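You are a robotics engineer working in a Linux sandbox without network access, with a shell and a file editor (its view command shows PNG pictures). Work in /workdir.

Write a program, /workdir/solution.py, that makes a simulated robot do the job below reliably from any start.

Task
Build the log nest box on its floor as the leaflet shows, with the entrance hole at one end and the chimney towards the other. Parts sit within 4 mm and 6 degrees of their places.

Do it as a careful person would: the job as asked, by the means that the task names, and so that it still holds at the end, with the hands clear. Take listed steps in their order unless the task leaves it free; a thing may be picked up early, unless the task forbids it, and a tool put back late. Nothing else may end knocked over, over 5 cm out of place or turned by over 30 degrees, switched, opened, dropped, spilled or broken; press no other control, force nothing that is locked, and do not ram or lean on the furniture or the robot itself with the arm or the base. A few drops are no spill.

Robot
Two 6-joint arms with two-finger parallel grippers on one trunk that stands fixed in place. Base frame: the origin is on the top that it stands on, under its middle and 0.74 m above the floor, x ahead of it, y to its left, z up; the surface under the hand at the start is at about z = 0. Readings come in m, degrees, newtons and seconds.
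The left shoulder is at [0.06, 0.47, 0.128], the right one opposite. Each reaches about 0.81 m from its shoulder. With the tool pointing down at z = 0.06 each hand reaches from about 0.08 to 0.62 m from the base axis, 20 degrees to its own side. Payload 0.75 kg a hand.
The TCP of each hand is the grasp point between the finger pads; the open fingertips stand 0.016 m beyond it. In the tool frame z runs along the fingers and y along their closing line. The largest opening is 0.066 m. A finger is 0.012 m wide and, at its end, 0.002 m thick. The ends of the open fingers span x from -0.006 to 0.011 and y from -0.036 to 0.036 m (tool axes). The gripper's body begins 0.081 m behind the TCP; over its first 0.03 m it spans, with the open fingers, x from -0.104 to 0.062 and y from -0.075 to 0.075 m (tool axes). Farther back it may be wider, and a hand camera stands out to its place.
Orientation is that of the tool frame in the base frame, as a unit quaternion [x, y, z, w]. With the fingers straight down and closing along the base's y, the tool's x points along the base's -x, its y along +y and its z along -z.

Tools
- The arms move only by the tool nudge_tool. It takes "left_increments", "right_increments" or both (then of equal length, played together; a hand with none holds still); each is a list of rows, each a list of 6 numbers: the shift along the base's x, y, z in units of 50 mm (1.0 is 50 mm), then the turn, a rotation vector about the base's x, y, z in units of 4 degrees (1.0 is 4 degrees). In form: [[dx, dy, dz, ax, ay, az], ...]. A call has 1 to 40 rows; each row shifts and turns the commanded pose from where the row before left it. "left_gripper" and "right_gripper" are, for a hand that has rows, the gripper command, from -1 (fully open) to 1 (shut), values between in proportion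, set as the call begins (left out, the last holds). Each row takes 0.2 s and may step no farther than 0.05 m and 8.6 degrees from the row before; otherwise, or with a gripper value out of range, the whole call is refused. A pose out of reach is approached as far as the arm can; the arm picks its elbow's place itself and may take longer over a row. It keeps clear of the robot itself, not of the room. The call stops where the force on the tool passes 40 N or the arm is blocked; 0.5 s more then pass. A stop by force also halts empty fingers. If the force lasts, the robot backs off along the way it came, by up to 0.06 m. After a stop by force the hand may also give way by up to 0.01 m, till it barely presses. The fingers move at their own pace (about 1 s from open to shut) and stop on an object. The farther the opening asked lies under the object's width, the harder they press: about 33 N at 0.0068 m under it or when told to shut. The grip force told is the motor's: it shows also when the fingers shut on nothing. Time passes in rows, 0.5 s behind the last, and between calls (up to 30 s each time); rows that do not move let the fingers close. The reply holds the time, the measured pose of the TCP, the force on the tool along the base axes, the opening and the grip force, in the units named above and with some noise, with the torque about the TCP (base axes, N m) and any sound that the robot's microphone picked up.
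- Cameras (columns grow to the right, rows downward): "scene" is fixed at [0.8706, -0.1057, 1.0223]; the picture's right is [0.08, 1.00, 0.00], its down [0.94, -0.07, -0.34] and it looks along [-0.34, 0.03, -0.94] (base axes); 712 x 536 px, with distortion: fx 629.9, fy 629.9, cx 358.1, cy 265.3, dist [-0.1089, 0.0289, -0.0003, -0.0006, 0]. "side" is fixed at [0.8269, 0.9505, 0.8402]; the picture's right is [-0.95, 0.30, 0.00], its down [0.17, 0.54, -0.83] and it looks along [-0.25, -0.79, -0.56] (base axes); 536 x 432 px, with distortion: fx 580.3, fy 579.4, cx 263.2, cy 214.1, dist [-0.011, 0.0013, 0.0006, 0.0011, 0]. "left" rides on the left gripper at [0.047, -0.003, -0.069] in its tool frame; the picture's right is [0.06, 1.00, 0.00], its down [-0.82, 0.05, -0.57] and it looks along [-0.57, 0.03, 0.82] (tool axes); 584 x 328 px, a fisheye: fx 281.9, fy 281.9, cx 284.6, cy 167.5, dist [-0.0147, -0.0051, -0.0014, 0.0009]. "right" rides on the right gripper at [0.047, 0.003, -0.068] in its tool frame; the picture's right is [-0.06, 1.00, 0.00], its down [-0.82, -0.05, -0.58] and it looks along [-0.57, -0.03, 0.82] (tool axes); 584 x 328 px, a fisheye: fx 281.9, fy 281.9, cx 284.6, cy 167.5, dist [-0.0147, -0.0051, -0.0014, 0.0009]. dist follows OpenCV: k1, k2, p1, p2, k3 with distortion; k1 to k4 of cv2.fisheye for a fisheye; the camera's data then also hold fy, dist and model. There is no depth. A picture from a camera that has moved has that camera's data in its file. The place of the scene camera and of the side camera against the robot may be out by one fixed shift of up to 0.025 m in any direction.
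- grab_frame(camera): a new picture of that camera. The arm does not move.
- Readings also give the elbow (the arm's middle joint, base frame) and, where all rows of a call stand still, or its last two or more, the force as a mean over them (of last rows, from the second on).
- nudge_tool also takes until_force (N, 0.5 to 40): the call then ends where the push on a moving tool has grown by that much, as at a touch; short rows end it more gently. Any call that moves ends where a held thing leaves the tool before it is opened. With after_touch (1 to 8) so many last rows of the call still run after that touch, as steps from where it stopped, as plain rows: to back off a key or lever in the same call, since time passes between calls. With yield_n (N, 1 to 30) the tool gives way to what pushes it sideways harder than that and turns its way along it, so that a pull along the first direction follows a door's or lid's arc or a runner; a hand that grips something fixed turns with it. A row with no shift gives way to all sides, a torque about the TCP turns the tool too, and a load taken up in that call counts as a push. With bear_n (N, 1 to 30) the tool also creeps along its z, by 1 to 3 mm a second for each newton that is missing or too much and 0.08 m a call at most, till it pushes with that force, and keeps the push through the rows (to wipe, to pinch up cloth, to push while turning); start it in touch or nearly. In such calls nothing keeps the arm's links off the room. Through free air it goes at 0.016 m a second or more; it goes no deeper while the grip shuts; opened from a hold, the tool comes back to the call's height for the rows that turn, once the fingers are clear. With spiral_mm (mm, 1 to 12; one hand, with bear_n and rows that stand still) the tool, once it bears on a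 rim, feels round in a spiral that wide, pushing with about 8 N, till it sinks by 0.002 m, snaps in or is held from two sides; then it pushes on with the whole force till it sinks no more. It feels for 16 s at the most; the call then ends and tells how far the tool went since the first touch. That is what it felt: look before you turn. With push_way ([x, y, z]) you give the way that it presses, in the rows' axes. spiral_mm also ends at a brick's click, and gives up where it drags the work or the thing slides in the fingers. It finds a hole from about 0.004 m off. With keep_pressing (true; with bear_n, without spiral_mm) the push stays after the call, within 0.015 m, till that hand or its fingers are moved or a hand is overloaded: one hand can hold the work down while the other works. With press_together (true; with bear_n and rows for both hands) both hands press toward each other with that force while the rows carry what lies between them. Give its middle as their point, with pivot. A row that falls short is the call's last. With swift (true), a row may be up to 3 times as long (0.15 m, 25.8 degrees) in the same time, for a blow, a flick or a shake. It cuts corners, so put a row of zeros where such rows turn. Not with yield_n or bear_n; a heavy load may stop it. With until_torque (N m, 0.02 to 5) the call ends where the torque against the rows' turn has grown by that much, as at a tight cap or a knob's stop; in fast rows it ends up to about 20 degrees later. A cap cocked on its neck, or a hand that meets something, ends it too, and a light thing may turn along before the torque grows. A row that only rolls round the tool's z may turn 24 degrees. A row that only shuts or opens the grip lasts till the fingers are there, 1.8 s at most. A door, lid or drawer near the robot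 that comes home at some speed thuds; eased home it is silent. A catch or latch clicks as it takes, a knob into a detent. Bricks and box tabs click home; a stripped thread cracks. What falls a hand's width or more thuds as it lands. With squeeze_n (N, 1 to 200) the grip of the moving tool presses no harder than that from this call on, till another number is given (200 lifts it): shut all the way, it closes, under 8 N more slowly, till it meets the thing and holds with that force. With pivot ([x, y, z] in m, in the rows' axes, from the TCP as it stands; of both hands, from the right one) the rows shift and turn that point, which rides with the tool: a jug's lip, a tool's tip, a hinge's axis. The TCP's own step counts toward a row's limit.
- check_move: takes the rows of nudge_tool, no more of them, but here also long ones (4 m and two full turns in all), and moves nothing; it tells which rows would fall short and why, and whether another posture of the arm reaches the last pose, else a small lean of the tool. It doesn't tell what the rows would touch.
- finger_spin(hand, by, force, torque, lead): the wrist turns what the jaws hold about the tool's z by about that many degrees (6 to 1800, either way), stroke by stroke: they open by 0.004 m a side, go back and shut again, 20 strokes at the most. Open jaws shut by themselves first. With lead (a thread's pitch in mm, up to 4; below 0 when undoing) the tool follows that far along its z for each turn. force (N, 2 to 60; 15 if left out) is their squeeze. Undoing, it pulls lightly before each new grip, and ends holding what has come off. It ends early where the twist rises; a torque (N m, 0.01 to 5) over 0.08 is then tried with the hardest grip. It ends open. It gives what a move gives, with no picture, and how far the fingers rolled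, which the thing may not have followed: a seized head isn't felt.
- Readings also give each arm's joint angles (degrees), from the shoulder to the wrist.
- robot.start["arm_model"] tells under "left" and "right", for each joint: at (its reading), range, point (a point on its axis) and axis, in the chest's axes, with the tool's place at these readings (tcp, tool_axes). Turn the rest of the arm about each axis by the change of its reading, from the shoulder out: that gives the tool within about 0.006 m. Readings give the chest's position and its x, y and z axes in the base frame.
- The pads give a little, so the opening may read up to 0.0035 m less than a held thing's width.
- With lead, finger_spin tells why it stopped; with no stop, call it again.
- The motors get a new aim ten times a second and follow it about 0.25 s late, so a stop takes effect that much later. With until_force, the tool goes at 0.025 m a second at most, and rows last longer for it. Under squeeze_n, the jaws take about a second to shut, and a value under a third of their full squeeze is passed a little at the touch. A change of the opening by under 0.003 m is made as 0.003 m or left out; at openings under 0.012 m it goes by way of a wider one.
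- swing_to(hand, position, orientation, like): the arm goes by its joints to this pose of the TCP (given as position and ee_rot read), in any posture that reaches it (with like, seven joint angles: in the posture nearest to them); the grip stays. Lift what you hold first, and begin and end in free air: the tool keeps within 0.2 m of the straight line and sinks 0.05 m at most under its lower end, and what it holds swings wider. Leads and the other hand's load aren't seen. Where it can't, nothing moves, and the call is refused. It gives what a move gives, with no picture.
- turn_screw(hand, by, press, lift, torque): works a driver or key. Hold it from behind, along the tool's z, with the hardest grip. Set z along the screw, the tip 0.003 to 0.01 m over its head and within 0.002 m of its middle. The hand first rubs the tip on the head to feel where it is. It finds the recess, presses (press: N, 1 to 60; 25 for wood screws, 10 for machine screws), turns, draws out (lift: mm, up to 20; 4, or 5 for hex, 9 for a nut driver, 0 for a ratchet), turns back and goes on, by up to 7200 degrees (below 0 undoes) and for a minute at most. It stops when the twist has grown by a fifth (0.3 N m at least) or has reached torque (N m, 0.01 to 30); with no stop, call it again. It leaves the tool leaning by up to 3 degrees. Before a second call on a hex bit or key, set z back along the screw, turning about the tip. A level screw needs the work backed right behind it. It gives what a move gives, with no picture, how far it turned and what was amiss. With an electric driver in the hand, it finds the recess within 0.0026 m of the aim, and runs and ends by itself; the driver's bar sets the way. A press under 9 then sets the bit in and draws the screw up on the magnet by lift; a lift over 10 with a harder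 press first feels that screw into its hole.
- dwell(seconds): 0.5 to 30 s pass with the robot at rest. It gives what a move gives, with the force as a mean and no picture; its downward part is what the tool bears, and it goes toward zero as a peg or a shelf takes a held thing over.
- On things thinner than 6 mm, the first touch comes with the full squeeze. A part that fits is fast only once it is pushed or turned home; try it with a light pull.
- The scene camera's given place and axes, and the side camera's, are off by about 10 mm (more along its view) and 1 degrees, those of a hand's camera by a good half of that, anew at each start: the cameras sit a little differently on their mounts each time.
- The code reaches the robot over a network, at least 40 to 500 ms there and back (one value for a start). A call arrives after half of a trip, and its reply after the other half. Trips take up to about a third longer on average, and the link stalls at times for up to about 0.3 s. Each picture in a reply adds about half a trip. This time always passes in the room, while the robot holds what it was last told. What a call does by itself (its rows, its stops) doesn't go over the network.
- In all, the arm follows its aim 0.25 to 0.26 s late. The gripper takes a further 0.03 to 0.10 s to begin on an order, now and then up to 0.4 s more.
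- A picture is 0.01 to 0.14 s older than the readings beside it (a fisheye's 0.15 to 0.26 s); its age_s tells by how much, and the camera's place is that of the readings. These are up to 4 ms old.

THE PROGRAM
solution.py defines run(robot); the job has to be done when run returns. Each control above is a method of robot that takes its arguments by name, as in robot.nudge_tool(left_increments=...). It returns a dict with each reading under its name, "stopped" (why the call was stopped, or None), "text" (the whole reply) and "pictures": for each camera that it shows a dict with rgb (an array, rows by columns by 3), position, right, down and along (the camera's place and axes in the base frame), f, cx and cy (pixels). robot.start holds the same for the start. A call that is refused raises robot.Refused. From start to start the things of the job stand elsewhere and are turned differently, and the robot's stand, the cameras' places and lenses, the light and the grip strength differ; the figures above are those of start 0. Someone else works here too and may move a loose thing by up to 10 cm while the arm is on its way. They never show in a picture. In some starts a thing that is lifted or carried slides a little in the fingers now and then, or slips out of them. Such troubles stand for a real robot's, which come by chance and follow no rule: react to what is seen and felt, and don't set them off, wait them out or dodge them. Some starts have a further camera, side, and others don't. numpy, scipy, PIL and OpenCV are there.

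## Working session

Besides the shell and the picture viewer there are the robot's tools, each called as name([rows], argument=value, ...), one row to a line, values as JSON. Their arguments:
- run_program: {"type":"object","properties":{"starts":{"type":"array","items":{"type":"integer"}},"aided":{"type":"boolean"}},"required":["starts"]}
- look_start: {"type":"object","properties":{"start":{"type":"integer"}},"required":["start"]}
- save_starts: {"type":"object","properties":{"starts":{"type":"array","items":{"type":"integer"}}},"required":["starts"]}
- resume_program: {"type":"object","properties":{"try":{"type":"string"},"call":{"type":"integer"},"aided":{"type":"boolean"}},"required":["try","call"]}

Start 0 reads:
time: 0.0
left_position: [0.3396, 0.0954, 0.2242]
left_ee_rot: [0.003, 1.0, 0.01, -0.007]
left_contact_force: [0.5, -0.2, -0.3]
left_wrist_torque: [0.02, 0.0, 0.01]
left_width: 0.066
left_grip_force: 0.0
left_joint angles: [53.3, 23.8, 0.0, 57.5, 0.0, 100.1, 52.9]
left_elbow: [0.1649, 0.3292, 0.3781]
right_position: [0.3409, -0.2408, 0.2271]
right_ee_rot: [-0.003, 1.0, -0.005, -0.008]
right_contact_force: [0.5, -0.3, -0.3]
right_wrist_torque: [-0.04, -0.01, 0.0]
right_width: 0.066
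right_grip_force: 0.1
right_joint angles: [39.2, 1.3, 0.0, 88.6, 0.1, 91.2, 38.8]
right_elbow: [0.112, -0.4281, 0.4269]
chest position: [0.0001, 0.0, 0.1279]
chest axes: [[1.0, 0.0, 0.0], [0.0, 1.0, 0.0], [0.0, 0.0, 1.0]]
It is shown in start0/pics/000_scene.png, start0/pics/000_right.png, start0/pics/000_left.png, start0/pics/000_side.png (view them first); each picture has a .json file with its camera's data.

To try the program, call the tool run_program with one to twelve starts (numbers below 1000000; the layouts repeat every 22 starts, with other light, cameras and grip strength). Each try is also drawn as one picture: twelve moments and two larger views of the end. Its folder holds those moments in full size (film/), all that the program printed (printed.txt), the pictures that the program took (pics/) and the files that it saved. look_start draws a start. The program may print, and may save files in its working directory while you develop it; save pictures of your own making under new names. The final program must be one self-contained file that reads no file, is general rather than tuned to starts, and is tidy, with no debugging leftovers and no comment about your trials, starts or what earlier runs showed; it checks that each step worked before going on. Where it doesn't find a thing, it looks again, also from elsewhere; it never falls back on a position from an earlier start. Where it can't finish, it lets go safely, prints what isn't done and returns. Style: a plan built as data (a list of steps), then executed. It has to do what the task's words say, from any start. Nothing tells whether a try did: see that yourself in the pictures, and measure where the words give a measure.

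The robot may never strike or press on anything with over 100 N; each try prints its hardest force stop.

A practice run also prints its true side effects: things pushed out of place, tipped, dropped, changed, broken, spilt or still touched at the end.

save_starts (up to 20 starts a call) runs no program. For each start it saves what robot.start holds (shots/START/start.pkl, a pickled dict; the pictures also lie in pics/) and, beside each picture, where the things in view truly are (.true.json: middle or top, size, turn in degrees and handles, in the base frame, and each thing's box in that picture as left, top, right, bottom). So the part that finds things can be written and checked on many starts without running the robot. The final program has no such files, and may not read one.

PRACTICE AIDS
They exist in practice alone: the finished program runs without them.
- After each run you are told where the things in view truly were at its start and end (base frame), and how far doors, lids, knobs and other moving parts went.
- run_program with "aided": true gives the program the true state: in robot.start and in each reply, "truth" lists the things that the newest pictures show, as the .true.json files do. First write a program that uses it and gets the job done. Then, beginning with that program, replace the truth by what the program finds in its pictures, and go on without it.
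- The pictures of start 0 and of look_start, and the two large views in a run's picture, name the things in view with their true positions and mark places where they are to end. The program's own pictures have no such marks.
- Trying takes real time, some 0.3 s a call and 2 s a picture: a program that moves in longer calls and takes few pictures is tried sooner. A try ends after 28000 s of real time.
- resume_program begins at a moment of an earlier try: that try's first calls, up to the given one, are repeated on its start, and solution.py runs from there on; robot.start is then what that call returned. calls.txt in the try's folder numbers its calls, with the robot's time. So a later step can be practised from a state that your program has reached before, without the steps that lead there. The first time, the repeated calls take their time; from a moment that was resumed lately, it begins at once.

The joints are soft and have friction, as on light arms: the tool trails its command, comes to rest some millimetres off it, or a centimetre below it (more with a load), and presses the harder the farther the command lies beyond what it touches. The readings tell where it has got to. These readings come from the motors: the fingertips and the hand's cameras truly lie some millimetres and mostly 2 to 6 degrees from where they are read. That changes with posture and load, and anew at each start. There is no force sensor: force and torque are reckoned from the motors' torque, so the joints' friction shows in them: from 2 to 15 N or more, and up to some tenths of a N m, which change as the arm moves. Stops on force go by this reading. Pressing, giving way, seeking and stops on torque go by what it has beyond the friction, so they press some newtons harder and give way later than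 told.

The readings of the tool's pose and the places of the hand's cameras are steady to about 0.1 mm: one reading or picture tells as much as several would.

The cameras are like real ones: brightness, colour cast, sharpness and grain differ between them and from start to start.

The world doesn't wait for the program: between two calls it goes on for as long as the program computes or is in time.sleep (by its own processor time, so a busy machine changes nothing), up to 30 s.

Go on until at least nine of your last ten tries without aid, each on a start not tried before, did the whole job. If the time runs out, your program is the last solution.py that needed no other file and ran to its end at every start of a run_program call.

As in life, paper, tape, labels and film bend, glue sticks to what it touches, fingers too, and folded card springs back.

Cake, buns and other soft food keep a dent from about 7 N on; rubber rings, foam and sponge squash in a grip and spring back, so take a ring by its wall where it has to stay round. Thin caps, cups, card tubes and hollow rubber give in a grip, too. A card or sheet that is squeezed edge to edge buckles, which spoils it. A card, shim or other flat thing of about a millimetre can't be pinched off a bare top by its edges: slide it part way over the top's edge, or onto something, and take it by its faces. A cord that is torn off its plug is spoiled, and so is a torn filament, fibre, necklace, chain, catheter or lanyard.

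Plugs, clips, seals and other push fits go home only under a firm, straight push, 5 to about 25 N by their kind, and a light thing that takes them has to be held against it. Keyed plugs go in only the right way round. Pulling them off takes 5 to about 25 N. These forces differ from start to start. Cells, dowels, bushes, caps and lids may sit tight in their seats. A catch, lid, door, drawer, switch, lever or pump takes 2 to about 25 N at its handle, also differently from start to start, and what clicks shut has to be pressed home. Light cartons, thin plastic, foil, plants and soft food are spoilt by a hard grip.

```bash
cd /workdir; ls -laR . | head -50; cat start0/pics/*.json; python3 -c "import numpy, scipy, cv2, PIL; print(numpy.__version__, scipy.__version__, cv2.__version__, PIL.__version__)"; nproc; free -g
```

```text
.:
total 16
drwxr-xr-x  4 agent agent 4096 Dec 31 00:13 .
drwxr-xr-x 22 root  root  4096 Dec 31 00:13 ..
drwxr-xr-x  2 agent agent 4096 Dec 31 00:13 pics
drwxr-xr-x  3 agent agent 4096 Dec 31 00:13 start0

./pics:
total 8
drwxr-xr-x 2 agent agent 4096 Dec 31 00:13 .
drwxr-xr-x 4 agent agent 4096 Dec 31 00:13 ..

./start0:
total 12
drwxr-xr-x 3 agent agent 4096 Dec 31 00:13 .
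drwxr-xr-x 4 agent agent 4096 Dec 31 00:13 ..
drwxr-xr-x 2 agent agent 4096 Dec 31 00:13 pics

./start0/pics:
total 1496
drwxr-xr-x 2 agent agent   4096 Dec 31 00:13 .
drwxr-xr-x 3 agent agent   4096 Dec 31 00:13 ..
-rw-r--r-- 1 agent agent    275 Jan  1  1970 000_left.json
-rw-r--r-- 1 agent agent 272432 Jan  1  1970 000_left.png
-rw-r--r-- 1 agent agent    276 Jan  1  1970 000_right.json
-rw-r--r-- 1 agent agent 260554 Jan  1  1970 000_right.png
-rw-r--r-- 1 agent agent    278 Jan  1  1970 000_scene.json
-rw-r--r-- 1 agent agent 562811 Jan  1  1970 000_scene.png
-rw-r--r-- 1 agent agent    273 Jan  1  1970 000_side.json
-rw-r--r-- 1 agent agent 403685 Jan  1  1970 000_side.png
{"position": [0.2936, 0.0918, 0.2934], "right": [-0.0547, 0.9983, 0.0197], "down": [0.8248, 0.0341, 0.5645], "along": [0.5629, 0.0471, -0.8252], "f": 281.9, "cx": 284.6, "cy": 167.5, "fy": 281.9, "dist": [-0.0147, -0.0051, -0.0014, 0.0009], "model": "fisheye", "age_s": 0.22}{"position": [0.2943, -0.238, 0.2952], "right": [0.0537, 0.9985, -0.0118], "down": [0.8259, -0.0378, 0.5627], "along": [0.5614, -0.04, -0.8267], "f": 281.9, "cx": 284.6, "cy": 167.5, "fy": 281.9, "dist": [-0.0147, -0.0051, -0.0014, 0.0009], "model": "fisheye", "age_s": 0.207}{"position": [0.8706, -0.1057, 1.0223], "right": [0.0754, 0.9972, 0.0], "down": [0.9388, -0.0709, -0.3372], "along": [-0.3362, 0.0254, -0.9414], "f": 629.9, "cx": 358.1, "cy": 265.3, "fy": 629.9, "dist": [-0.1089, 0.0289, -0.0003, -0.0006, 0], "model": "radial", "age_s": 0.038}{"position": [0.8269, 0.9505, 0.8402], "right": [-0.9546, 0.298, 0.0], "down": [0.1682, 0.539, -0.8254], "along": [-0.2459, -0.7879, -0.5646], "f": 580.3, "cx": 263.2, "cy": 214.1, "fy": 579.4, "dist": [-0.011, 0.0013, 0.0006, 0.0011, 0], "model": "radial", "age_s": 0.047}2.3.5 1.16.1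 4.12.0 12.3.0
2
               total        used        free      shared  buff/cache   available
Mem:               3           0           3           0           0           3
Swap:              0           0           0
```

View /workdir/start0/pics/000_scene.png

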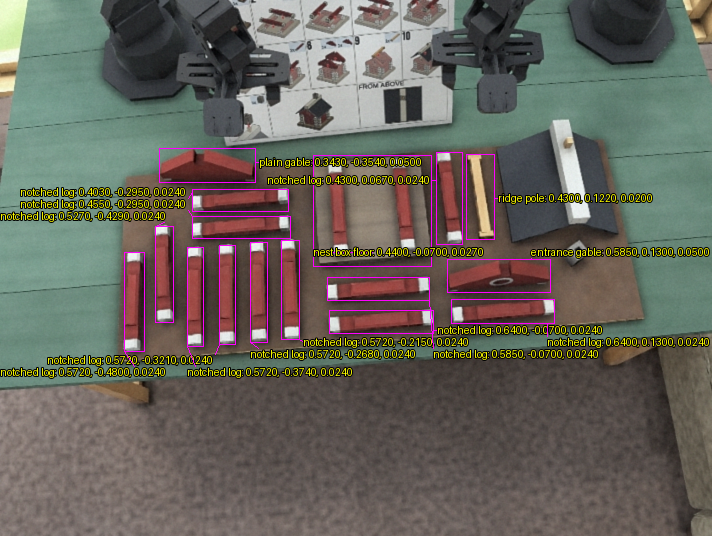

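View /workdir/start0/pics/000_right.png

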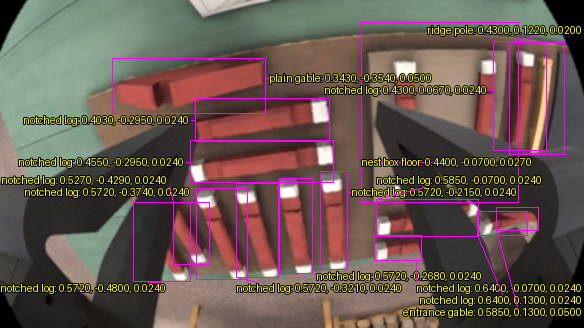

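View /workdir/start0/pics/000_left.png

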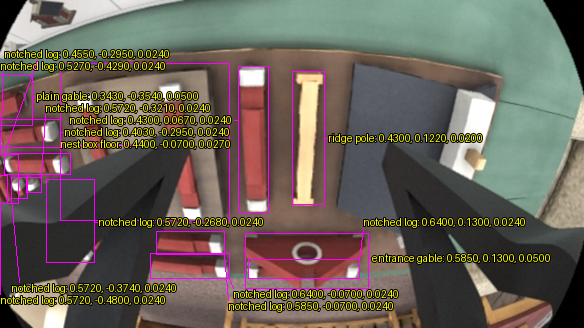

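View /workdir/start0/pics/000_side.png

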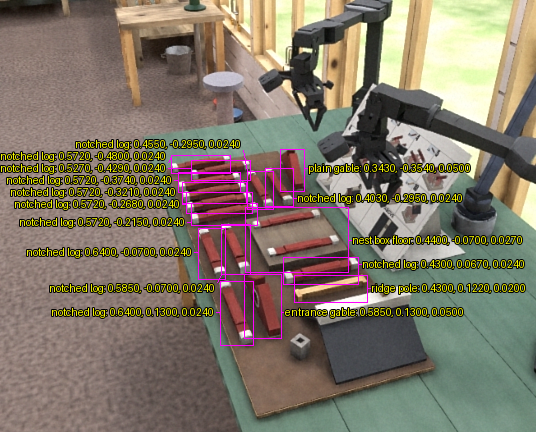

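save_starts(starts=[0,1,2,3,4,5,6,7,8,9,10,11,12,13,14,15,16,17,18,19])

```text
shots/0: start.pkl, pics/000_scene.true.json, pics/000_right.true.json, pics/000_left.true.json, pics/000_side.true.json
shots/1: start.pkl, pics/000_scene.true.json, pics/000_right.true.json, pics/000_left.true.json, pics/000_side.true.json
shots/2: start.pkl, pics/000_scene.true.json, pics/000_right.true.json, pics/000_left.true.json, pics/000_side.true.json
shots/3: start.pkl, pics/000_scene.true.json, pics/000_right.true.json, pics/000_left.true.json, pics/000_side.true.json
shots/4: start.pkl, pics/000_scene.true.json, pics/000_right.true.json, pics/000_left.true.json, pics/000_side.true.json
shots/5: start.pkl, pics/000_scene.true.json, pics/000_right.true.json, pics/000_left.true.json, pics/000_side.true.json
shots/6: start.pkl, pics/000_scene.true.json, pics/000_right.true.json, pics/000_left.true.json, pics/000_side.true.json
shots/7: start.pkl, pics/000_scene.true.json, pics/000_right.true.json, pics/000_left.true.json, pics/000_side.true.json
shots/8: start.pkl, pics/000_scene.true.json, pics/000_right.true.json, pics/000_left.true.json, pics/000_side.true.json
shots/9: start.pkl, pics/000_scene.true.json, pics/000_right.true.json, pics/000_left.true.json, pics/000_side.true.json
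shots/10: start.pkl, pics/000_scene.true.json, pics/000_right.true.json, pics/000_left.true.json, pics/000_side.true.json
shots/11: start.pkl, pics/000_scene.true.json, pics/000_right.true.json, pics/000_left.true.json, pics/000_side.true.json
shots/12: start.pkl, pics/000_scene.true.json, pics/000_right.true.json, pics/000_left.true.json, pics/000_side.true.json
shots/13: start.pkl, pics/000_scene.true.json, pics/000_right.true.json, pics/000_left.true.json, pics/000_side.true.json
shots/14: start.pkl, pics/000_scene.true.json, pics/000_right.true.json, pics/000_left.true.json, pics/000_side.true.json
shots/15: start.pkl, pics/000_scene.true.json, pics/000_right.true.json, pics/000_left.true.json, pics/000_side.true.json
shots/16: start.pkl, pics/000_scene.true.json, pics/000_right.true.json, pics/000_left.true.json, pics/000_side.true.json
shots/17: start.pkl, pics/000_scene.true.json, pics/000_right.true.json, pics/000_left.true.json, pics/000_side.true.json
shots/18: start.pkl, pics/000_scene.true.json, pics/000_right.true.json, pics/000_left.true.json, pics/000_side.true.json
shots/19: start.pkl, pics/000_scene.true.json, pics/000_right.true.json, pics/000_left.true.json, pics/000_side.true.json
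```

save_starts(starts=[20,21,22,23,24,25,26,27,28,29,30,31,32,33,34,35,36,37,38,39])

```text
shots/20: start.pkl, pics/000_scene.true.json, pics/000_right.true.json, pics/000_left.true.json, pics/000_side.true.json
shots/21: start.pkl, pics/000_scene.true.json, pics/000_right.true.json, pics/000_left.true.json, pics/000_side.true.json
shots/22: start.pkl, pics/000_scene.true.json, pics/000_right.true.json, pics/000_left.true.json, pics/000_side.true.json
shots/23: start.pkl, pics/000_scene.true.json, pics/000_right.true.json, pics/000_left.true.json, pics/000_side.true.json
shots/24: start.pkl, pics/000_scene.true.json, pics/000_right.true.json, pics/000_left.true.json, pics/000_side.true.json
shots/25: start.pkl, pics/000_scene.true.json, pics/000_right.true.json, pics/000_left.true.json, pics/000_side.true.json
shots/26: start.pkl, pics/000_scene.true.json, pics/000_right.true.json, pics/000_left.true.json, pics/000_side.true.json
shots/27: start.pkl, pics/000_scene.true.json, pics/000_right.true.json, pics/000_left.true.json, pics/000_side.true.json
shots/28: start.pkl, pics/000_scene.true.json, pics/000_right.true.json, pics/000_left.true.json, pics/000_side.true.json
shots/29: start.pkl, pics/000_scene.true.json, pics/000_right.true.json, pics/000_left.true.json, pics/000_side.true.json
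shots/30: start.pkl, pics/000_scene.true.json, pics/000_right.true.json, pics/000_left.true.json, pics/000_side.true.json
shots/31: start.pkl, pics/000_scene.true.json, pics/000_right.true.json, pics/000_left.true.json, pics/000_side.true.json
shots/32: start.pkl, pics/000_scene.true.json, pics/000_right.true.json, pics/000_left.true.json, pics/000_side.true.json
shots/33: start.pkl, pics/000_scene.true.json, pics/000_right.true.json, pics/000_left.true.json, pics/000_side.true.json
shots/34: start.pkl, pics/000_scene.true.json, pics/000_right.true.json, pics/000_left.true.json, pics/000_side.true.json
shots/35: start.pkl, pics/000_scene.true.json, pics/000_right.true.json, pics/000_left.true.json, pics/000_side.true.json
shots/36: start.pkl, pics/000_scene.true.json, pics/000_right.true.json, pics/000_left.true.json, pics/000_side.true.json
shots/37: start.pkl, pics/000_scene.true.json, pics/000_right.true.json, pics/000_left.true.json, pics/000_side.true.json
shots/38: start.pkl, pics/000_scene.true.json, pics/000_right.true.json, pics/000_left.true.json, pics/000_side.true.json
shots/39: start.pkl, pics/000_scene.true.json, pics/000_right.true.json, pics/000_left.true.json, pics/000_side.true.json
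```

```bash
cd /workdir; ls -R shots/0; cat shots/0/pics/000_scene.true.json; echo; python3 -c "
import pickle
d=pickle.load(open('shots/0/start.pkl','rb'))
for k,v in d.items():
    if k=='pictures':
        for c,p in v.items():
            print(c,{a:(b if a!='rgb' else b.shape) for a,b in p.items()})
    else: print(k,':',v)
"
```

```text
shots/0:
pics
start.pkl

shots/0/pics:
000_left.json
000_left.png
000_left.true.json
000_right.json
000_right.png
000_right.true.json
000_scene.json
000_scene.png
000_scene.true.json
000_side.json
000_side.png
000_side.true.json
{"time_s": 0.0, "things": [{"name": "nest box floor", "centre": [0.44, -0.07, 0.027], "size": [0.188, 0.188, 0.03], "yaw": 90.0, "tilt": 0, "foot_top_z": [0.012, 0.042], "box": [313, 155, 431, 266]}, {"name": "notched log", "centre": [0.572, -0.215, 0.024], "size": [0.166, 0.022, 0.023], "yaw": 180.0, "tilt": 0, "foot_top_z": [0.012, 0.035], "box": [281, 240, 299, 339]}, {"name": "notched log", "centre": [0.572, -0.268, 0.024], "size": [0.166, 0.022, 0.023], "yaw": 180.0, "tilt": 0, "foot_top_z": [0.012, 0.035], "box": [250, 242, 267, 342]}, {"name": "notched log", "centre": [0.572, -0.321, 0.024], "size": [0.166, 0.022, 0.023], "yaw": 180.0, "tilt": 0, "foot_top_z": [0.012, 0.035], "box": [219, 245, 235, 344]}, {"name": "notched log", "centre": [0.572, -0.374, 0.024], "size": [0.166, 0.022, 0.023], "yaw": 180.0, "tilt": 0, "foot_top_z": [0.012, 0.035], "box": [187, 247, 203, 346]}, {"name": "notched log", "centre": [0.527, -0.429, 0.024], "size": [0.166, 0.022, 0.023], "yaw": -177.0, "tilt": 0, "foot_top_z": [0.012, 0.035], "box": [155, 226, 173, 322]}, {"name": "notched log", "centre": [0.572, -0.48, 0.024], "size": [0.166, 0.022, 0.023], "yaw": 180.0, "tilt": 0, "foot_top_z": [0.012, 0.035], "box": [124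, 252, 144, 351]}, {"name": "notched log", "centre": [0.455, -0.295, 0.024], "size": [0.166, 0.022, 0.023], "yaw": 90.0, "tilt": 0, "foot_top_z": [0.012, 0.035], "box": [192, 216, 290, 238]}, {"name": "notched log", "centre": [0.403, -0.295, 0.024], "size": [0.166, 0.022, 0.023], "yaw": 90.0, "tilt": 0, "foot_top_z": [0.012, 0.035], "box": [192, 189, 288, 211]}, {"name": "notched log", "centre": [0.64, -0.07, 0.024], "size": [0.166, 0.022, 0.023], "yaw": 90.0, "tilt": 0, "foot_top_z": [0.012, 0.035], "box": [329, 310, 433, 333]}, {"name": "notched log", "centre": [0.585, -0.07, 0.024], "size": [0.166, 0.022, 0.023], "yaw": 90.0, "tilt": 0, "foot_top_z": [0.012, 0.035], "box": [327, 277, 429, 300]}, {"name": "notched log", "centre": [0.64, 0.13, 0.024], "size": [0.166, 0.022, 0.023], "yaw": 90.0, "tilt": 0, "foot_top_z": [0.012, 0.035], "box": [451, 299, 554, 323]}, {"name": "notched log", "centre": [0.43, 0.067, 0.024], "size": [0.166, 0.022, 0.023], "yaw": 180.0, "tilt": 0, "foot_top_z": [0.012, 0.035], "box": [436, 152, 462, 244]}, {"name": "entrance gable", "centre": [0.585, 0.13, 0.05], "size": [0.166, 0.022, 0.076], "yaw": 90.0, "tilt": 0, "foot_top_z": [0.012, 0.088], "box": [447, 259, 550, 292]}, {"name": "plain gable", "centre": [0.343, -0.354, 0.05], "size": [0.166, 0.022, 0.076], "yaw": 84.0, "tilt": 0, "foot_top_z": [0.012, 0.088], "box": [159, 148, 255, 182]}, {"name": "ridge pole", "centre": [0.43, 0.122, 0.02], "size": [0.024, 0.156, 0.016], "yaw": 90.0, "tilt": 0, "foot_top_z": [0.012, 0.028], "box": [466, 154, 494, 239]}]}
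stopped : None
text : time: 0.0
left_position: [0.3396, 0.0954, 0.2242]
left_ee_rot: [0.003, 1.0, 0.01, -0.007]
left_contact_force: [0.5, -0.2, -0.3]
left_wrist_torque: [0.02, 0.0, 0.01]
left_width: 0.066
left_grip_force: 0.0
left_joint angles: [53.3, 23.8, 0.0, 57.5, 0.0, 100.1, 52.9]
left_elbow: [0.1649, 0.3292, 0.3781]
right_position: [0.3409, -0.2408, 0.2271]
right_ee_rot: [-0.003, 1.0, -0.005, -0.008]
right_contact_force: [0.5, -0.3, -0.3]
right_wrist_torque: [-0.04, -0.01, 0.0]
right_width: 0.066
right_grip_force: 0.1
right_joint angles: [39.2, 1.3, 0.0, 88.6, 0.1, 91.2, 38.8]
right_elbow: [0.112, -0.4281, 0.4269]
chest position: [0.0001, 0.0, 0.1279]
chest axes: [[1.0, 0.0, 0.0], [0.0, 1.0, 0.0], [0.0, 0.0, 1.0]]
time : 0.0
left_position : [0.3396, 0.0954, 0.2242]
left_ee_rot : [0.003, 1.0, 0.01, -0.007]
left_contact_force : [0.5, -0.2, -0.3]
left_wrist_torque : [0.02, 0.0, 0.01]
left_width : 0.066
left_grip_force : 0.0
left_joint angles : [53.3, 23.8, 0.0, 57.5, 0.0, 100.1, 52.9]
left_elbow : [0.1649, 0.3292, 0.3781]
right_position : [0.3409, -0.2408, 0.2271]
right_ee_rot : [-0.003, 1.0, -0.005, -0.008]
right_contact_force : [0.5, -0.3, -0.3]
right_wrist_torque : [-0.04, -0.01, 0.0]
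right_width : 0.066
right_grip_force : 0.1
right_joint angles : [39.2, 1.3, 0.0, 88.6, 0.1, 91.2, 38.8]
right_elbow : [0.112, -0.4281, 0.4269]
chest position : [0.0001, 0.0, 0.1279]
chest axes : [[1.0, 0.0, 0.0], [0.0, 1.0, 0.0], [0.0, 0.0, 1.0]]
scene {'position': array([ 0.8706, -0.1057,  1.0223]), 'right': array([0.0754, 0.9972, 0.    ]), 'down': array([ 0.9388, -0.0709, -0.3372]), 'along': array([-0.3362,  0.0254, -0.9414]), 'f': 629.9, 'cx': 358.1, 'cy': 265.3, 'fy': 629.9, 'dist': array([-0.1089,  0.0289, -0.0003, -0.0006,  0.    ]), 'model': 'radial', 'age_s': 0.038, 'rgb': (536, 712, 3)}
right {'position': array([ 0.2943, -0.238 ,  0.2952]), 'right': array([ 0.0537,  0.9985, -0.0118]), 'down': array([ 0.8259, -0.0378,  0.5627]), 'along': array([ 0.5614, -0.04  , -0.8267]), 'f': 281.9, 'cx': 284.6, 'cy': 167.5, 'fy': 281.9, 'dist': array([-0.0147, -0.0051, -0.0014,  0.0009]), 'model': 'fisheye', 'age_s': 0.207, 'rgb': (328, 584, 3)}
left {'position': array([0.2936, 0.0918, 0.2934]), 'right': array([-0.0547,  0.9983,  0.0197]), 'down': array([0.8248, 0.0341, 0.5645]), 'along': array([ 0.5629,  0.0471, -0.8252]), 'f': 281.9, 'cx': 284.6, 'cy': 167.5, 'fy': 281.9, 'dist': array([-0.0147, -0.0051, -0.0014,  0.0009]), 'model': 'fisheye', 'age_s': 0.22, 'rgb': (328, 584, 3)}
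side {'position': array([0.8269, 0.9505, 0.8402]), 'right': array([-0.9546,  0.298 ,  0.    ]), 'down': array([ 0.1682,  0.539 , -0.8254]), 'along': array([-0.2459, -0.7879, -0.5646]), 'f': 580.3, 'cx': 263.2, 'cy': 214.1, 'fy': 579.4, 'dist': array([-0.011 ,  0.0013,  0.0006,  0.0011,  0.    ]), 'model': 'radial', 'age_s': 0.047, 'rgb': (432, 536, 3)}
arm_model : {'left': {'at': [53.25, 23.81, 0.0, 57.46, 0.03, 100.11, 52.92], 'range': [[-175.0, 175.0], [-104.0, 70.0], [0.0, 0.0], [2.0, 178.0], [-175.0, 175.0], [-105.0, 126.0], [-175.0, 175.0]], 'point': [[0.06, 0.47, -0.048], [0.06, 0.47, 0.0], [0.06, 0.47, 0.0], [0.1651, 0.3293, 0.2505], [0.2833, 0.1709, 0.2808], [0.3425, 0.0917, 0.296], [0.3409, 0.0937, 0.1913]], 'axis': [[0.0, 0.0, -1.0], [0.8013, 0.5983, 0.0], [0.0, 0.0, 0.0], [0.8013, 0.5983, 0.0], [-0.5914, 0.792, -0.1518], [0.8013, 0.5983, -0.0004], [0.0147, -0.019, 0.9997]], 'slides': [False, False, False, False, False, False, False], 'tcp': [0.3396, 0.0955, 0.0963], 'tool_axes': [[-0.9999, 0.0049, 0.014], [0.0052, 0.9998, 0.0189], [-0.0139, 0.019, -0.9997]]}, 'right': {'at': [39.16, 1.33, 0.0, 88.63, 0.12, 91.16, 38.8], 'range': [[-175.0, 175.0], [-104.0, 70.0], [0.0, 0.0], [2.0, 178.0], [-175.0, 175.0], [-105.0, 126.0], [-175.0, 175.0]], 'point': [[0.06, -0.47, -0.048], [0.06, -0.47, 0.0], [0.06, -0.47, 0.0], [0.1116, -0.428, 0.2986], [0.2666, -0.3017, 0.2987], [0.3442, -0.2385, 0.2988], [0.3425, -0.2396, 0.194]], 'axis': [[0.0, 0.0, 1.0], [-0.6315, 0.7754, 0.0], [0.0, 0.0, 0.0], [-0.6315, 0.7754, 0.0], [0.7754, 0.6315, 0.0007], [-0.6315, 0.7753, 0.0021], [-0.0164, -0.0106, -0.9998]], 'slides': [False, False, False, False, False, False, False], 'tcp': [0.341, -0.2407, 0.0991], 'tool_axes': [[-0.9999, -0.0055, 0.0157], [-0.0056, 0.9999, -0.0106], [-0.0157, -0.0106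, -0.9998]]}}
```

```bash
cd /workdir; mkdir -p dev v; cat > dev/up.py <<'E'
import sys,cv2
a=sys.argv
im=cv2.imread(a[1]); x0,y0,x1,y1=map(int,a[2:6]); s=float(a[6])
cv2.imwrite(a[7] if len(a)>7 else '/workdir/v/a.png',cv2.resize(im[y0:y1,x0:x1],None,fx=s,fy=s,interpolation=cv2.INTER_CUBIC))
E
python3 dev/up.py shots/0/pics/000_scene.png 100 0 670 380 2.6 v/a.png;python3 dev/up.py shots/0/pics/000_side.png 150 60 500 432 3.5 v/b.png; python3 dev/up.py shots/0/pics/000_left.png 0 0 584 328 2.5 v/c.png
```

```text
(no output)
```

View /workdir/v/a.png

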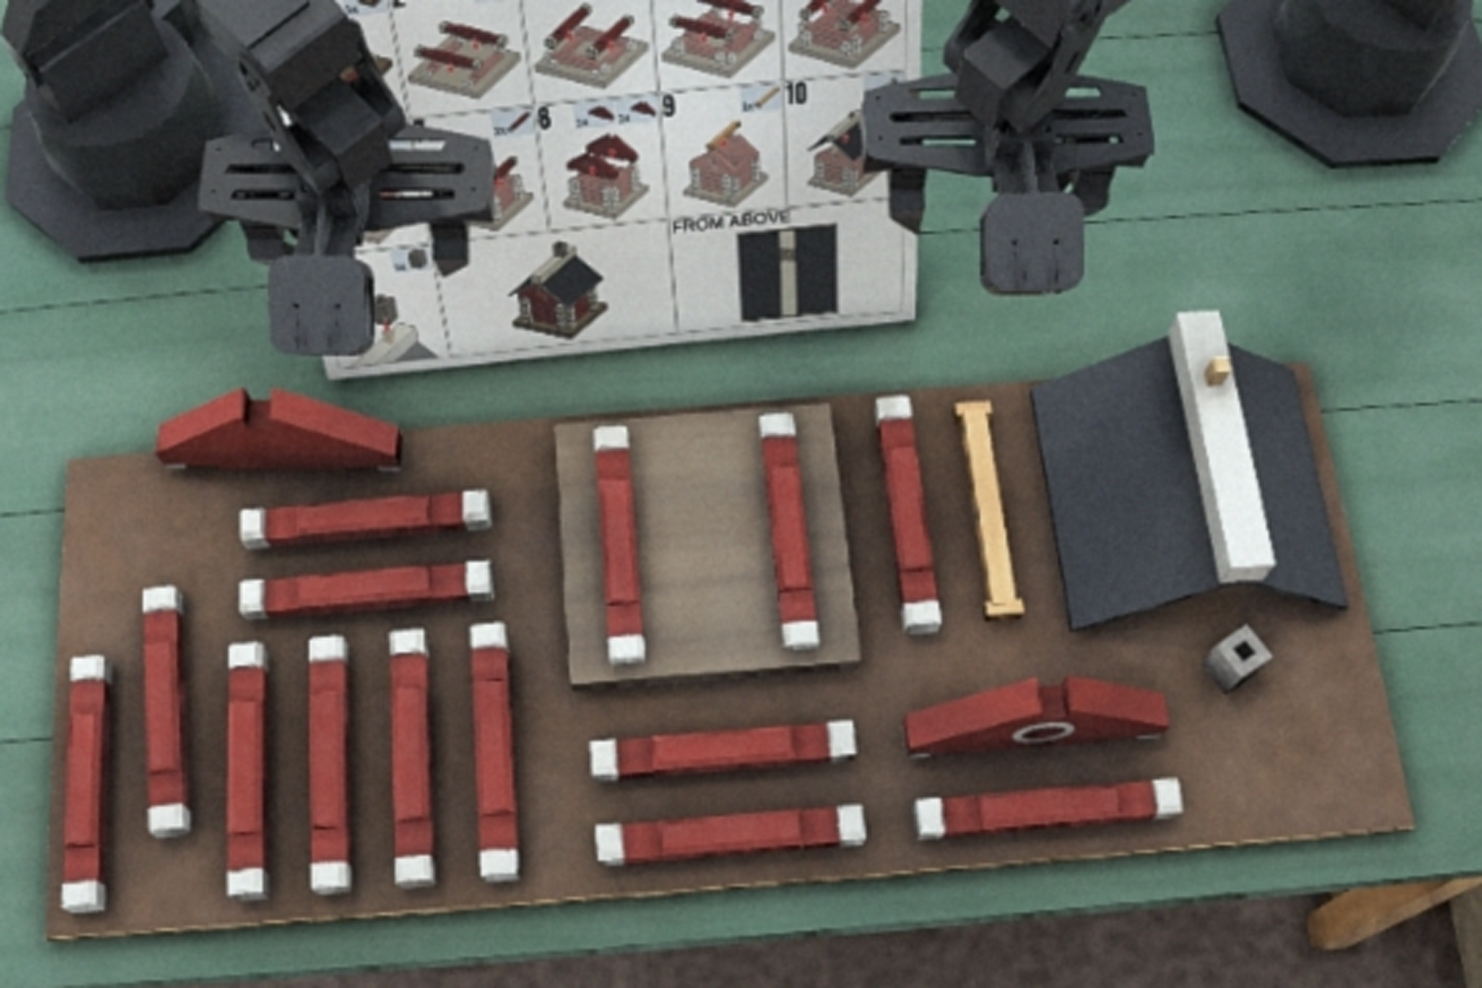

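View /workdir/v/b.png

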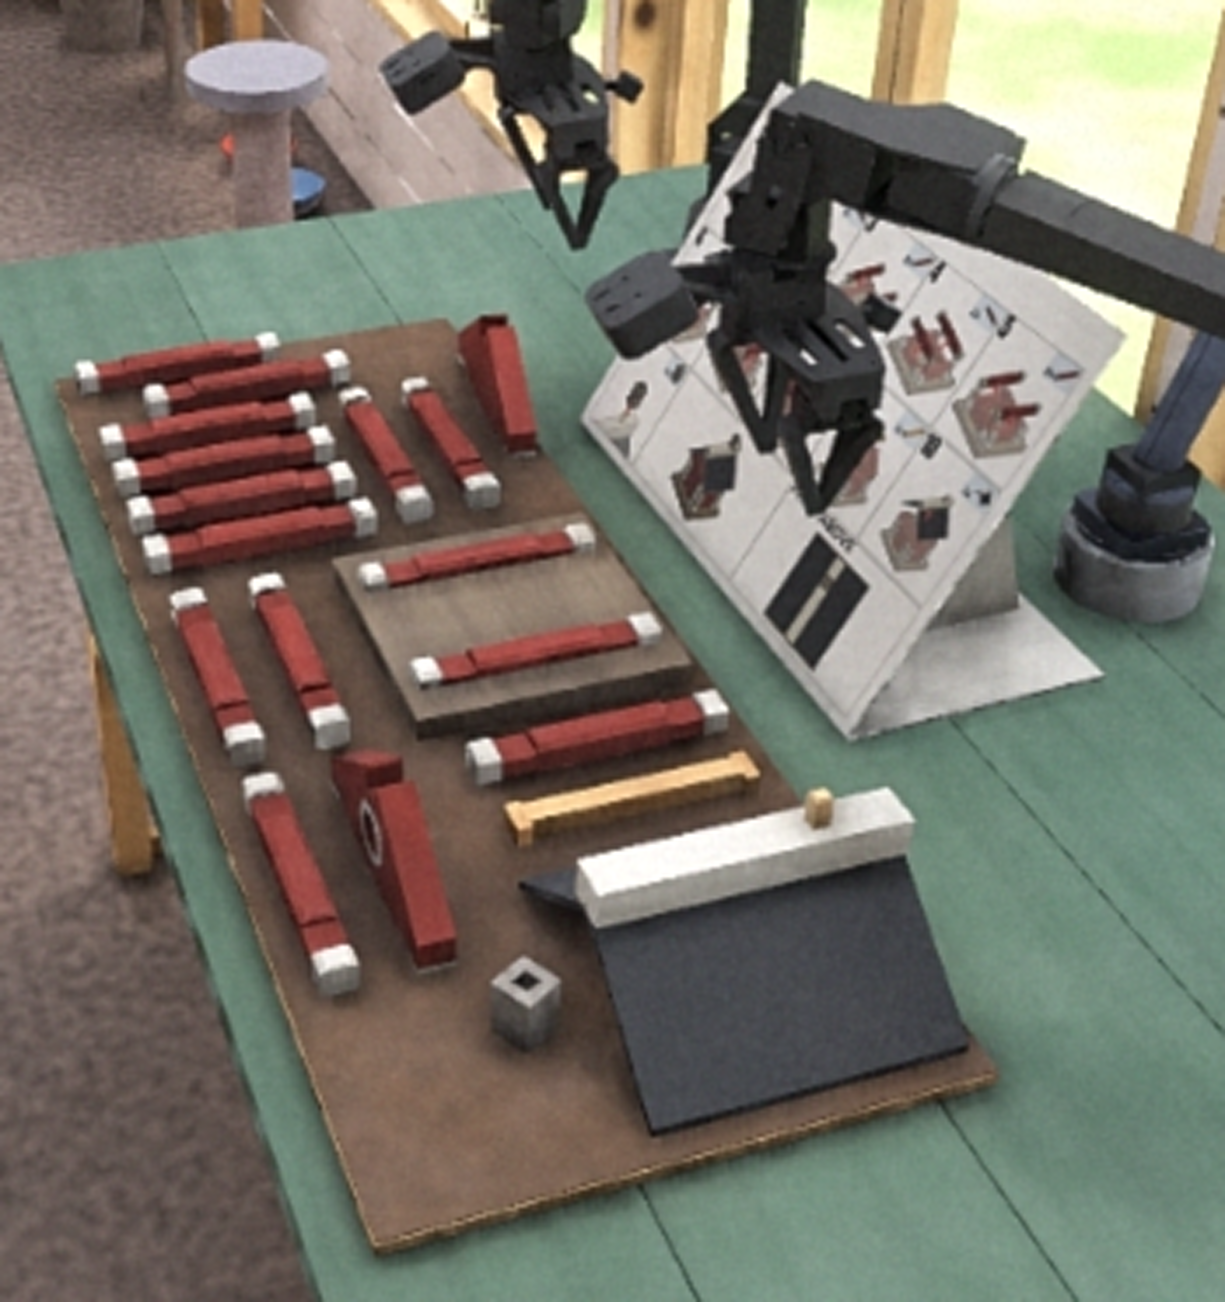

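View /workdir/v/c.png

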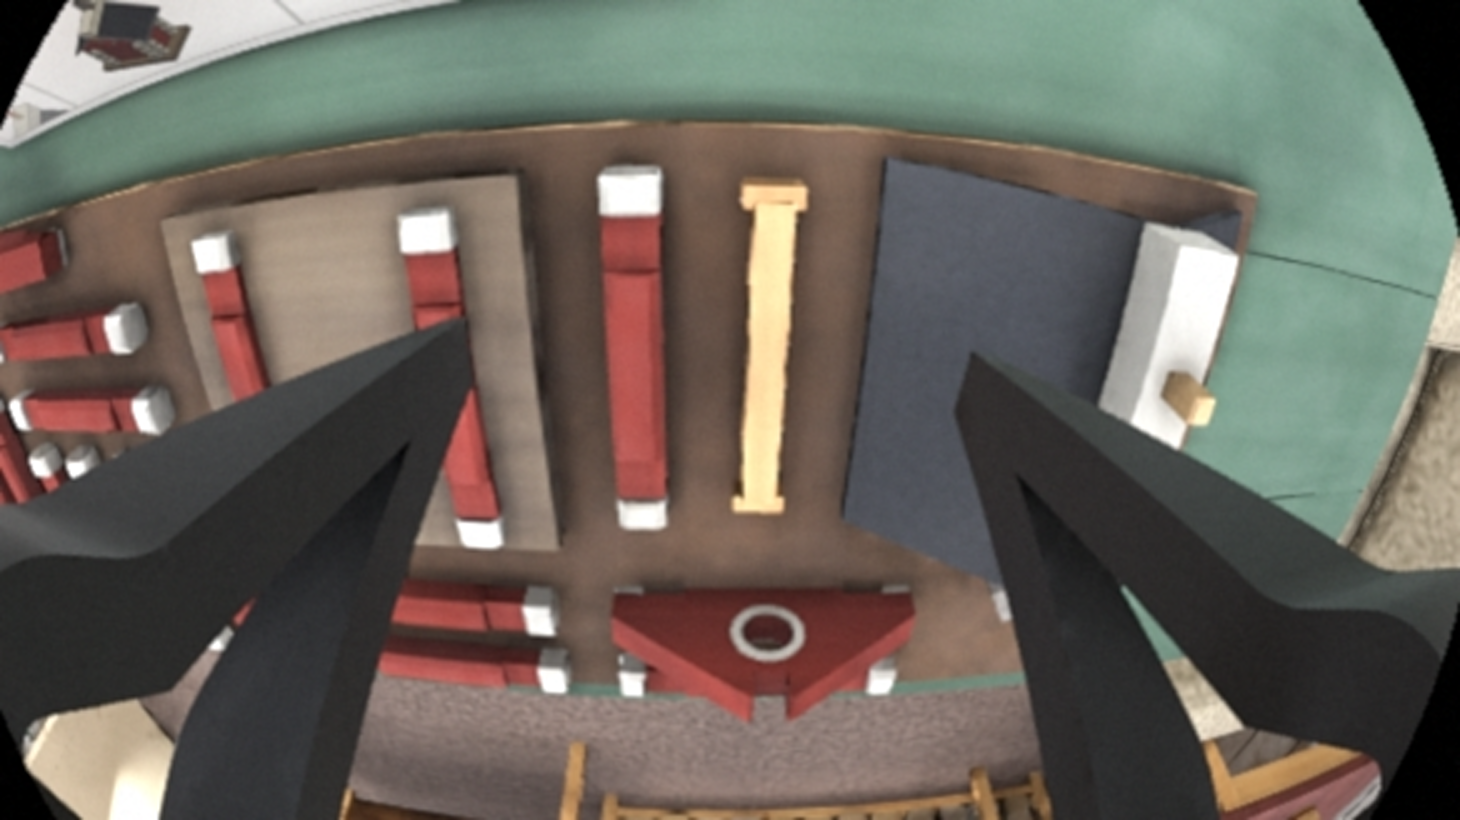

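```bash
cd /workdir; cat > dev/mont.py <<'E'
import cv2,numpy as np
for k in range(4):
    ims=[]
    for s in range(k*6,k*6+6):
        im=cv2.imread(f'shots/{s}/pics/000_scene.png')
        im=cv2.resize(im,(712,536)); cv2.putText(im,str(s),(10,520),0,1,(0,255,255),2); ims.append(im)
    cv2.imwrite(f'v/m{k}.png',np.vstack([np.hstack(ims[:3]),np.hstack(ims[3:])]))
E
python3 dev/mont.py; python3 - <<'E'
import pickle,json,numpy as np
for s in range(40):
    d=pickle.load(open(f'/workdir/shots/{s}/start.pkl','rb'))
    p=d['pictures']
    print(s,[(c,p[c]['rgb'].shape[:2],round(p[c]['f'])) for c in p],p['scene']['position'],d['left_position'],d['right_position'],d['chest position'])
E
```

```text
0 [('scene', (536, 712), 630), ('right', (328, 584), 282), ('left', (328, 584), 282), ('side', (432, 536), 580)] [ 0.8706 -0.1057  1.0223] [0.3396, 0.0954, 0.2242] [0.3409, -0.2408, 0.2271] [0.0001, 0.0, 0.1279]
1 [('scene', (536, 712), 464), ('right', (328, 584), 282), ('left', (328, 584), 282), ('side', (432, 536), 431)] [0.7848 0.3095 1.1728] [0.3673, 0.6631, 0.2129] [0.3917, -0.3046, 0.2265] [0.0002, 0.0, 0.1281]
2 [('scene', (536, 712), 583), ('right', (328, 584), 282), ('left', (328, 584), 282), ('side', (432, 536), 580)] [ 0.8792 -0.1774  1.016 ] [0.3378, 0.1032, 0.2259] [0.2833, -0.2126, 0.3129] [0.0001, 0.0001, 0.128]
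3 [('scene', (536, 712), 481), ('right', (328, 584), 282), ('left', (328, 584), 282), ('side', (432, 536), 432)] [ 0.509  -0.1379  1.0928] [0.3427, 0.0853, 0.2568] [0.3649, -0.2022, 0.2262] [-0.0001, 0.0, 0.128]
4 [('scene', (536, 712), 527), ('right', (328, 584), 282), ('left', (328, 584), 282), ('side', (432, 536), 458)] [ 0.8503 -0.4841  1.1455] [0.2819, 0.0632, 0.2722] [0.2792, -0.7605, 0.2533] [-0.0, -0.0001, 0.1281]
5 [('scene', (536, 712), 650), ('right', (328, 584), 282), ('left', (328, 584), 282), ('side', (432, 536), 443)] [ 0.7901 -0.0389  1.1864] [0.2805, 0.0697, 0.2685] [0.2783, -0.7602, 0.2189] [-0.0002, -0.0001, 0.1279]
6 [('scene', (536, 712), 518), ('right', (328, 584), 282), ('left', (328, 584), 282), ('side', (432, 536), 473)] [ 0.5057 -0.2727  1.0637] [0.3441, 0.0787, 0.2495] [0.3087, -0.1721, 0.2591] [-0.0001, -0.0001, 0.1281]
7 [('scene', (536, 712), 566), ('right', (328, 584), 282), ('left', (328, 584), 282), ('side', (432, 536), 471)] [ 0.8623 -0.2352  1.0089] [0.3446, 0.0721, 0.2242] [0.3449, -0.2355, 0.2629] [-0.0, -0.0002, 0.128]
8 [('scene', (536, 712), 532), ('right', (328, 584), 282), ('left', (328, 584), 282), ('side', (432, 536), 443)] [ 0.4165 -0.3079  1.0258] [0.3393, 0.0942, 0.2248] [0.3379, -0.2461, 0.2269] [-0.0, 0.0002, 0.1279]
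9 [('scene', (536, 712), 509), ('right', (328, 584), 282), ('left', (328, 584), 282), ('side', (432, 536), 580)] [ 0.6415 -0.0874  1.0816] [0.3374, 0.1014, 0.2251] [0.2881, -0.2056, 0.3086] [-0.0001, -0.0002, 0.1279]
10 [('scene', (536, 712), 506), ('right', (328, 584), 282), ('left', (328, 584), 282), ('side', (432, 536), 580)] [0.9992 0.4194 0.8879] [0.3452, 0.076, 0.2529] [0.2786, -0.7606, 0.2442] [-0.0001, -0.0, 0.1279]
11 [('scene', (536, 712), 558), ('right', (328, 584), 282), ('left', (328, 584), 282), ('side', (432, 536), 462)] [ 0.7006 -0.1098  1.066 ] [0.2763, 0.0854, 0.282] [0.2924, -0.199, 0.2782] [0.0001, 0.0, 0.1281]
12 [('scene', (536, 712), 575), ('right', (328, 584), 282), ('left', (328, 584), 282), ('side', (432, 536), 580)] [0.8584 0.0174 1.0272] [0.3398, 0.0934, 0.2249] [0.3596, -0.2123, 0.2266] [-0.0, 0.0, 0.1279]
13 [('scene', (536, 712), 519), ('right', (328, 584), 282), ('left', (328, 584), 282), ('side', (432, 536), 408)] [0.7503 0.0553 1.0472] [0.3401, 0.0925, 0.2247] [0.3504, -0.2258, 0.2265] [-0.0, 0.0001, 0.1279]
14 [('scene', (536, 712), 474), ('right', (328, 584), 282), ('left', (328, 584), 282), ('side', (432, 536), 457)] [ 0.7616 -0.2266  1.052 ] [0.2796, 0.0727, 0.275] [0.3329, -0.2523, 0.2472] [-0.0001, -0.0001, 0.128]
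15 [('scene', (536, 712), 532), ('right', (328, 584), 282), ('left', (328, 584), 282), ('side', (432, 536), 479)] [ 0.9384 -0.2354  1.1492] [0.3336, 0.1138, 0.2249] [0.2802, -0.7585, 0.2164] [0.0001, 0.0001, 0.1281]
16 [('scene', (536, 712), 509), ('right', (328, 584), 282), ('left', (328, 584), 282), ('side', (432, 536), 511)] [ 0.9557 -0.0066  1.1316] [0.3841, 0.6338, 0.2159] [0.4061, -0.3447, 0.2272] [0.0001, 0.0002, 0.128]
17 [('scene', (536, 712), 488), ('right', (328, 584), 282), ('left', (328, 584), 282), ('side', (432, 536), 482)] [ 0.7037 -0.1693  1.0719] [0.3491, 0.0453, 0.2238] [0.3615, -0.2081, 0.2261] [-0.0, 0.0002, 0.1279]
18 [('scene', (536, 712), 516), ('right', (328, 584), 282), ('left', (328, 584), 282), ('side', (432, 536), 580)] [ 0.5317 -0.2189  1.0668] [0.3464, 0.0696, 0.2451] [0.2943, -0.1957, 0.2696] [0.0001, -0.0, 0.1281]
19 [('scene', (536, 712), 552), ('right', (328, 584), 282), ('left', (328, 584), 282), ('side', (432, 536), 449)] [0.8364 0.0201 1.0331] [0.3485, 0.0536, 0.2242] [0.3284, -0.2592, 0.2856] [0.0001, 0.0001, 0.128]
20 [('scene', (536, 712), 528), ('right', (328, 584), 282), ('left', (328, 584), 282), ('side', (432, 536), 444)] [0.7344 0.102  1.0337] [0.3408, 0.091, 0.2251] [0.3108, -0.1666, 0.2554] [0.0001, 0.0, 0.1281]
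21 [('scene', (536, 712), 532), ('right', (328, 584), 282), ('left', (328, 584), 282), ('side', (432, 536), 580)] [ 0.8491 -0.2362  1.0101] [0.3375, 0.1028, 0.2253] [0.3596, -0.2122, 0.2265] [0.0001, -0.0001, 0.1279]
22 [('scene', (536, 712), 573), ('right', (328, 584), 282), ('left', (328, 584), 282), ('side', (432, 536), 510)] [ 0.9421 -0.9764  0.7411] [0.3482, 0.0559, 0.2242] [0.2786, -0.7607, 0.2439] [0.0002, 0.0001, 0.1281]
23 [('scene', (536, 712), 621), ('right', (328, 584), 282), ('left', (328, 584), 282), ('side', (432, 536), 433)] [ 0.785  -0.0461  1.0626] [0.3397, 0.0967, 0.2451] [0.3459, -0.2345, 0.2268] [-0.0002, -0.0001, 0.1282]
24 [('scene', (536, 712), 528), ('right', (328, 584), 282), ('left', (328, 584), 282), ('side', (432, 536), 433)] [0.7589 0.0729 1.0524] [0.3413, 0.0892, 0.2255] [0.3655, -0.2009, 0.2268] [0.0002, -0.0001, 0.128]
25 [('scene', (536, 712), 603), ('right', (328, 584), 282), ('left', (328, 584), 282), ('side', (432, 536), 580)] [ 0.7069 -0.0535  1.0783] [0.3411, 0.09, 0.2248] [0.3397, -0.2436, 0.2625] [-0.0, 0.0, 0.1281]
26 [('scene', (536, 712), 531), ('right', (328, 584), 282), ('left', (328, 584), 282), ('side', (432, 536), 490)] [0.8434 0.1292 1.0192] [0.3409, 0.0909, 0.225] [0.3399, -0.243, 0.2267] [0.0, -0.0001, 0.128]
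27 [('scene', (536, 712), 650), ('right', (328, 584), 282), ('left', (328, 584), 282), ('side', (432, 536), 454)] [ 0.7722 -0.053   1.1942] [0.3426, 0.0852, 0.2249] [0.2788, -0.7603, 0.2423] [0.0001, -0.0001, 0.128]
28 [('scene', (536, 712), 579), ('right', (328, 584), 282), ('left', (328, 584), 282), ('side', (432, 536), 471)] [ 0.7813 -0.1457  1.0559] [0.3482, 0.0534, 0.2241] [0.3095, -0.1714, 0.2904] [0.0001, 0.0002, 0.1282]
29 [('scene', (536, 712), 542), ('right', (328, 584), 282), ('left', (328, 584), 282), ('side', (432, 536), 580)] [0.7103 0.0749 1.0564] [0.3444, 0.0734, 0.2247] [0.3123, -0.1639, 0.2526] [0.0001, 0.0, 0.1279]
30 [('scene', (536, 712), 531), ('right', (328, 584), 282), ('left', (328, 584), 282), ('side', (432, 536), 580)] [ 0.3244 -0.2968  1.0094] [0.3467, 0.0664, 0.2472] [0.3498, -0.228, 0.2268] [0.0001, -0.0, 0.1281]
31 [('scene', (536, 712), 490), ('right', (328, 584), 282), ('left', (328, 584), 282), ('side', (432, 536), 450)] [ 0.4661 -0.2339  1.0674] [0.3421, 0.0833, 0.2244] [0.3643, -0.2022, 0.226] [0.0, -0.0001, 0.1282]
32 [('scene', (536, 712), 650), ('right', (328, 584), 282), ('left', (328, 584), 282), ('side', (432, 536), 466)] [1.2386 0.5816 1.107 ] [0.3464, 0.0676, 0.2247] [0.2761, -0.7575, 0.2739] [-0.0, 0.0001, 0.1281]
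33 [('scene', (536, 712), 528), ('right', (328, 584), 282), ('left', (328, 584), 282), ('side', (432, 536), 489)] [0.7629 0.109  1.0347] [0.3483, 0.0519, 0.2253] [0.2929, -0.198, 0.2911] [0.0002, -0.0001, 0.1279]
34 [('scene', (536, 712), 537), ('right', (328, 584), 282), ('left', (328, 584), 282), ('side', (432, 536), 479)] [0.734  0.207  1.0234] [0.3456, 0.0682, 0.2242] [0.3022, -0.1838, 0.2859] [-0.0, -0.0, 0.1281]
35 [('scene', (536, 712), 575), ('right', (328, 584), 282), ('left', (328, 584), 282), ('side', (432, 536), 452)] [ 0.8821 -0.0669  1.0133] [0.3397, 0.0943, 0.2248] [0.3341, -0.2497, 0.2272] [-0.0, -0.0, 0.1278]
36 [('scene', (536, 712), 549), ('right', (328, 584), 282), ('left', (328, 584), 282), ('side', (432, 536), 497)] [0.7584 0.0093 1.0705] [0.3493, 0.0455, 0.2241] [0.3089, -0.1708, 0.2638] [0.0001, 0.0, 0.1282]
37 [('scene', (536, 712), 578), ('right', (328, 584), 282), ('left', (328, 584), 282), ('side', (432, 536), 580)] [ 0.8408 -0.0072  1.0336] [0.3479, 0.0548, 0.2239] [0.3488, -0.2745, 0.2552] [0.0002, -0.0001, 0.128]
38 [('scene', (536, 712), 617), ('right', (328, 584), 282), ('left', (328, 584), 282), ('side', (432, 536), 430)] [ 0.7317 -0.1255  1.0687] [0.2871, 0.0216, 0.2242] [0.3434, -0.2938, 0.2686] [-0.0001, -0.0, 0.1282]
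39 [('scene', (536, 712), 436), ('right', (328, 584), 282), ('left', (328, 584), 282), ('side', (432, 536), 580)] [ 0.6075 -0.1709  1.0828] [0.3403, 0.0939, 0.2577] [0.3646, -0.2019, 0.2262] [-0.0001, 0.0002, 0.128]
```

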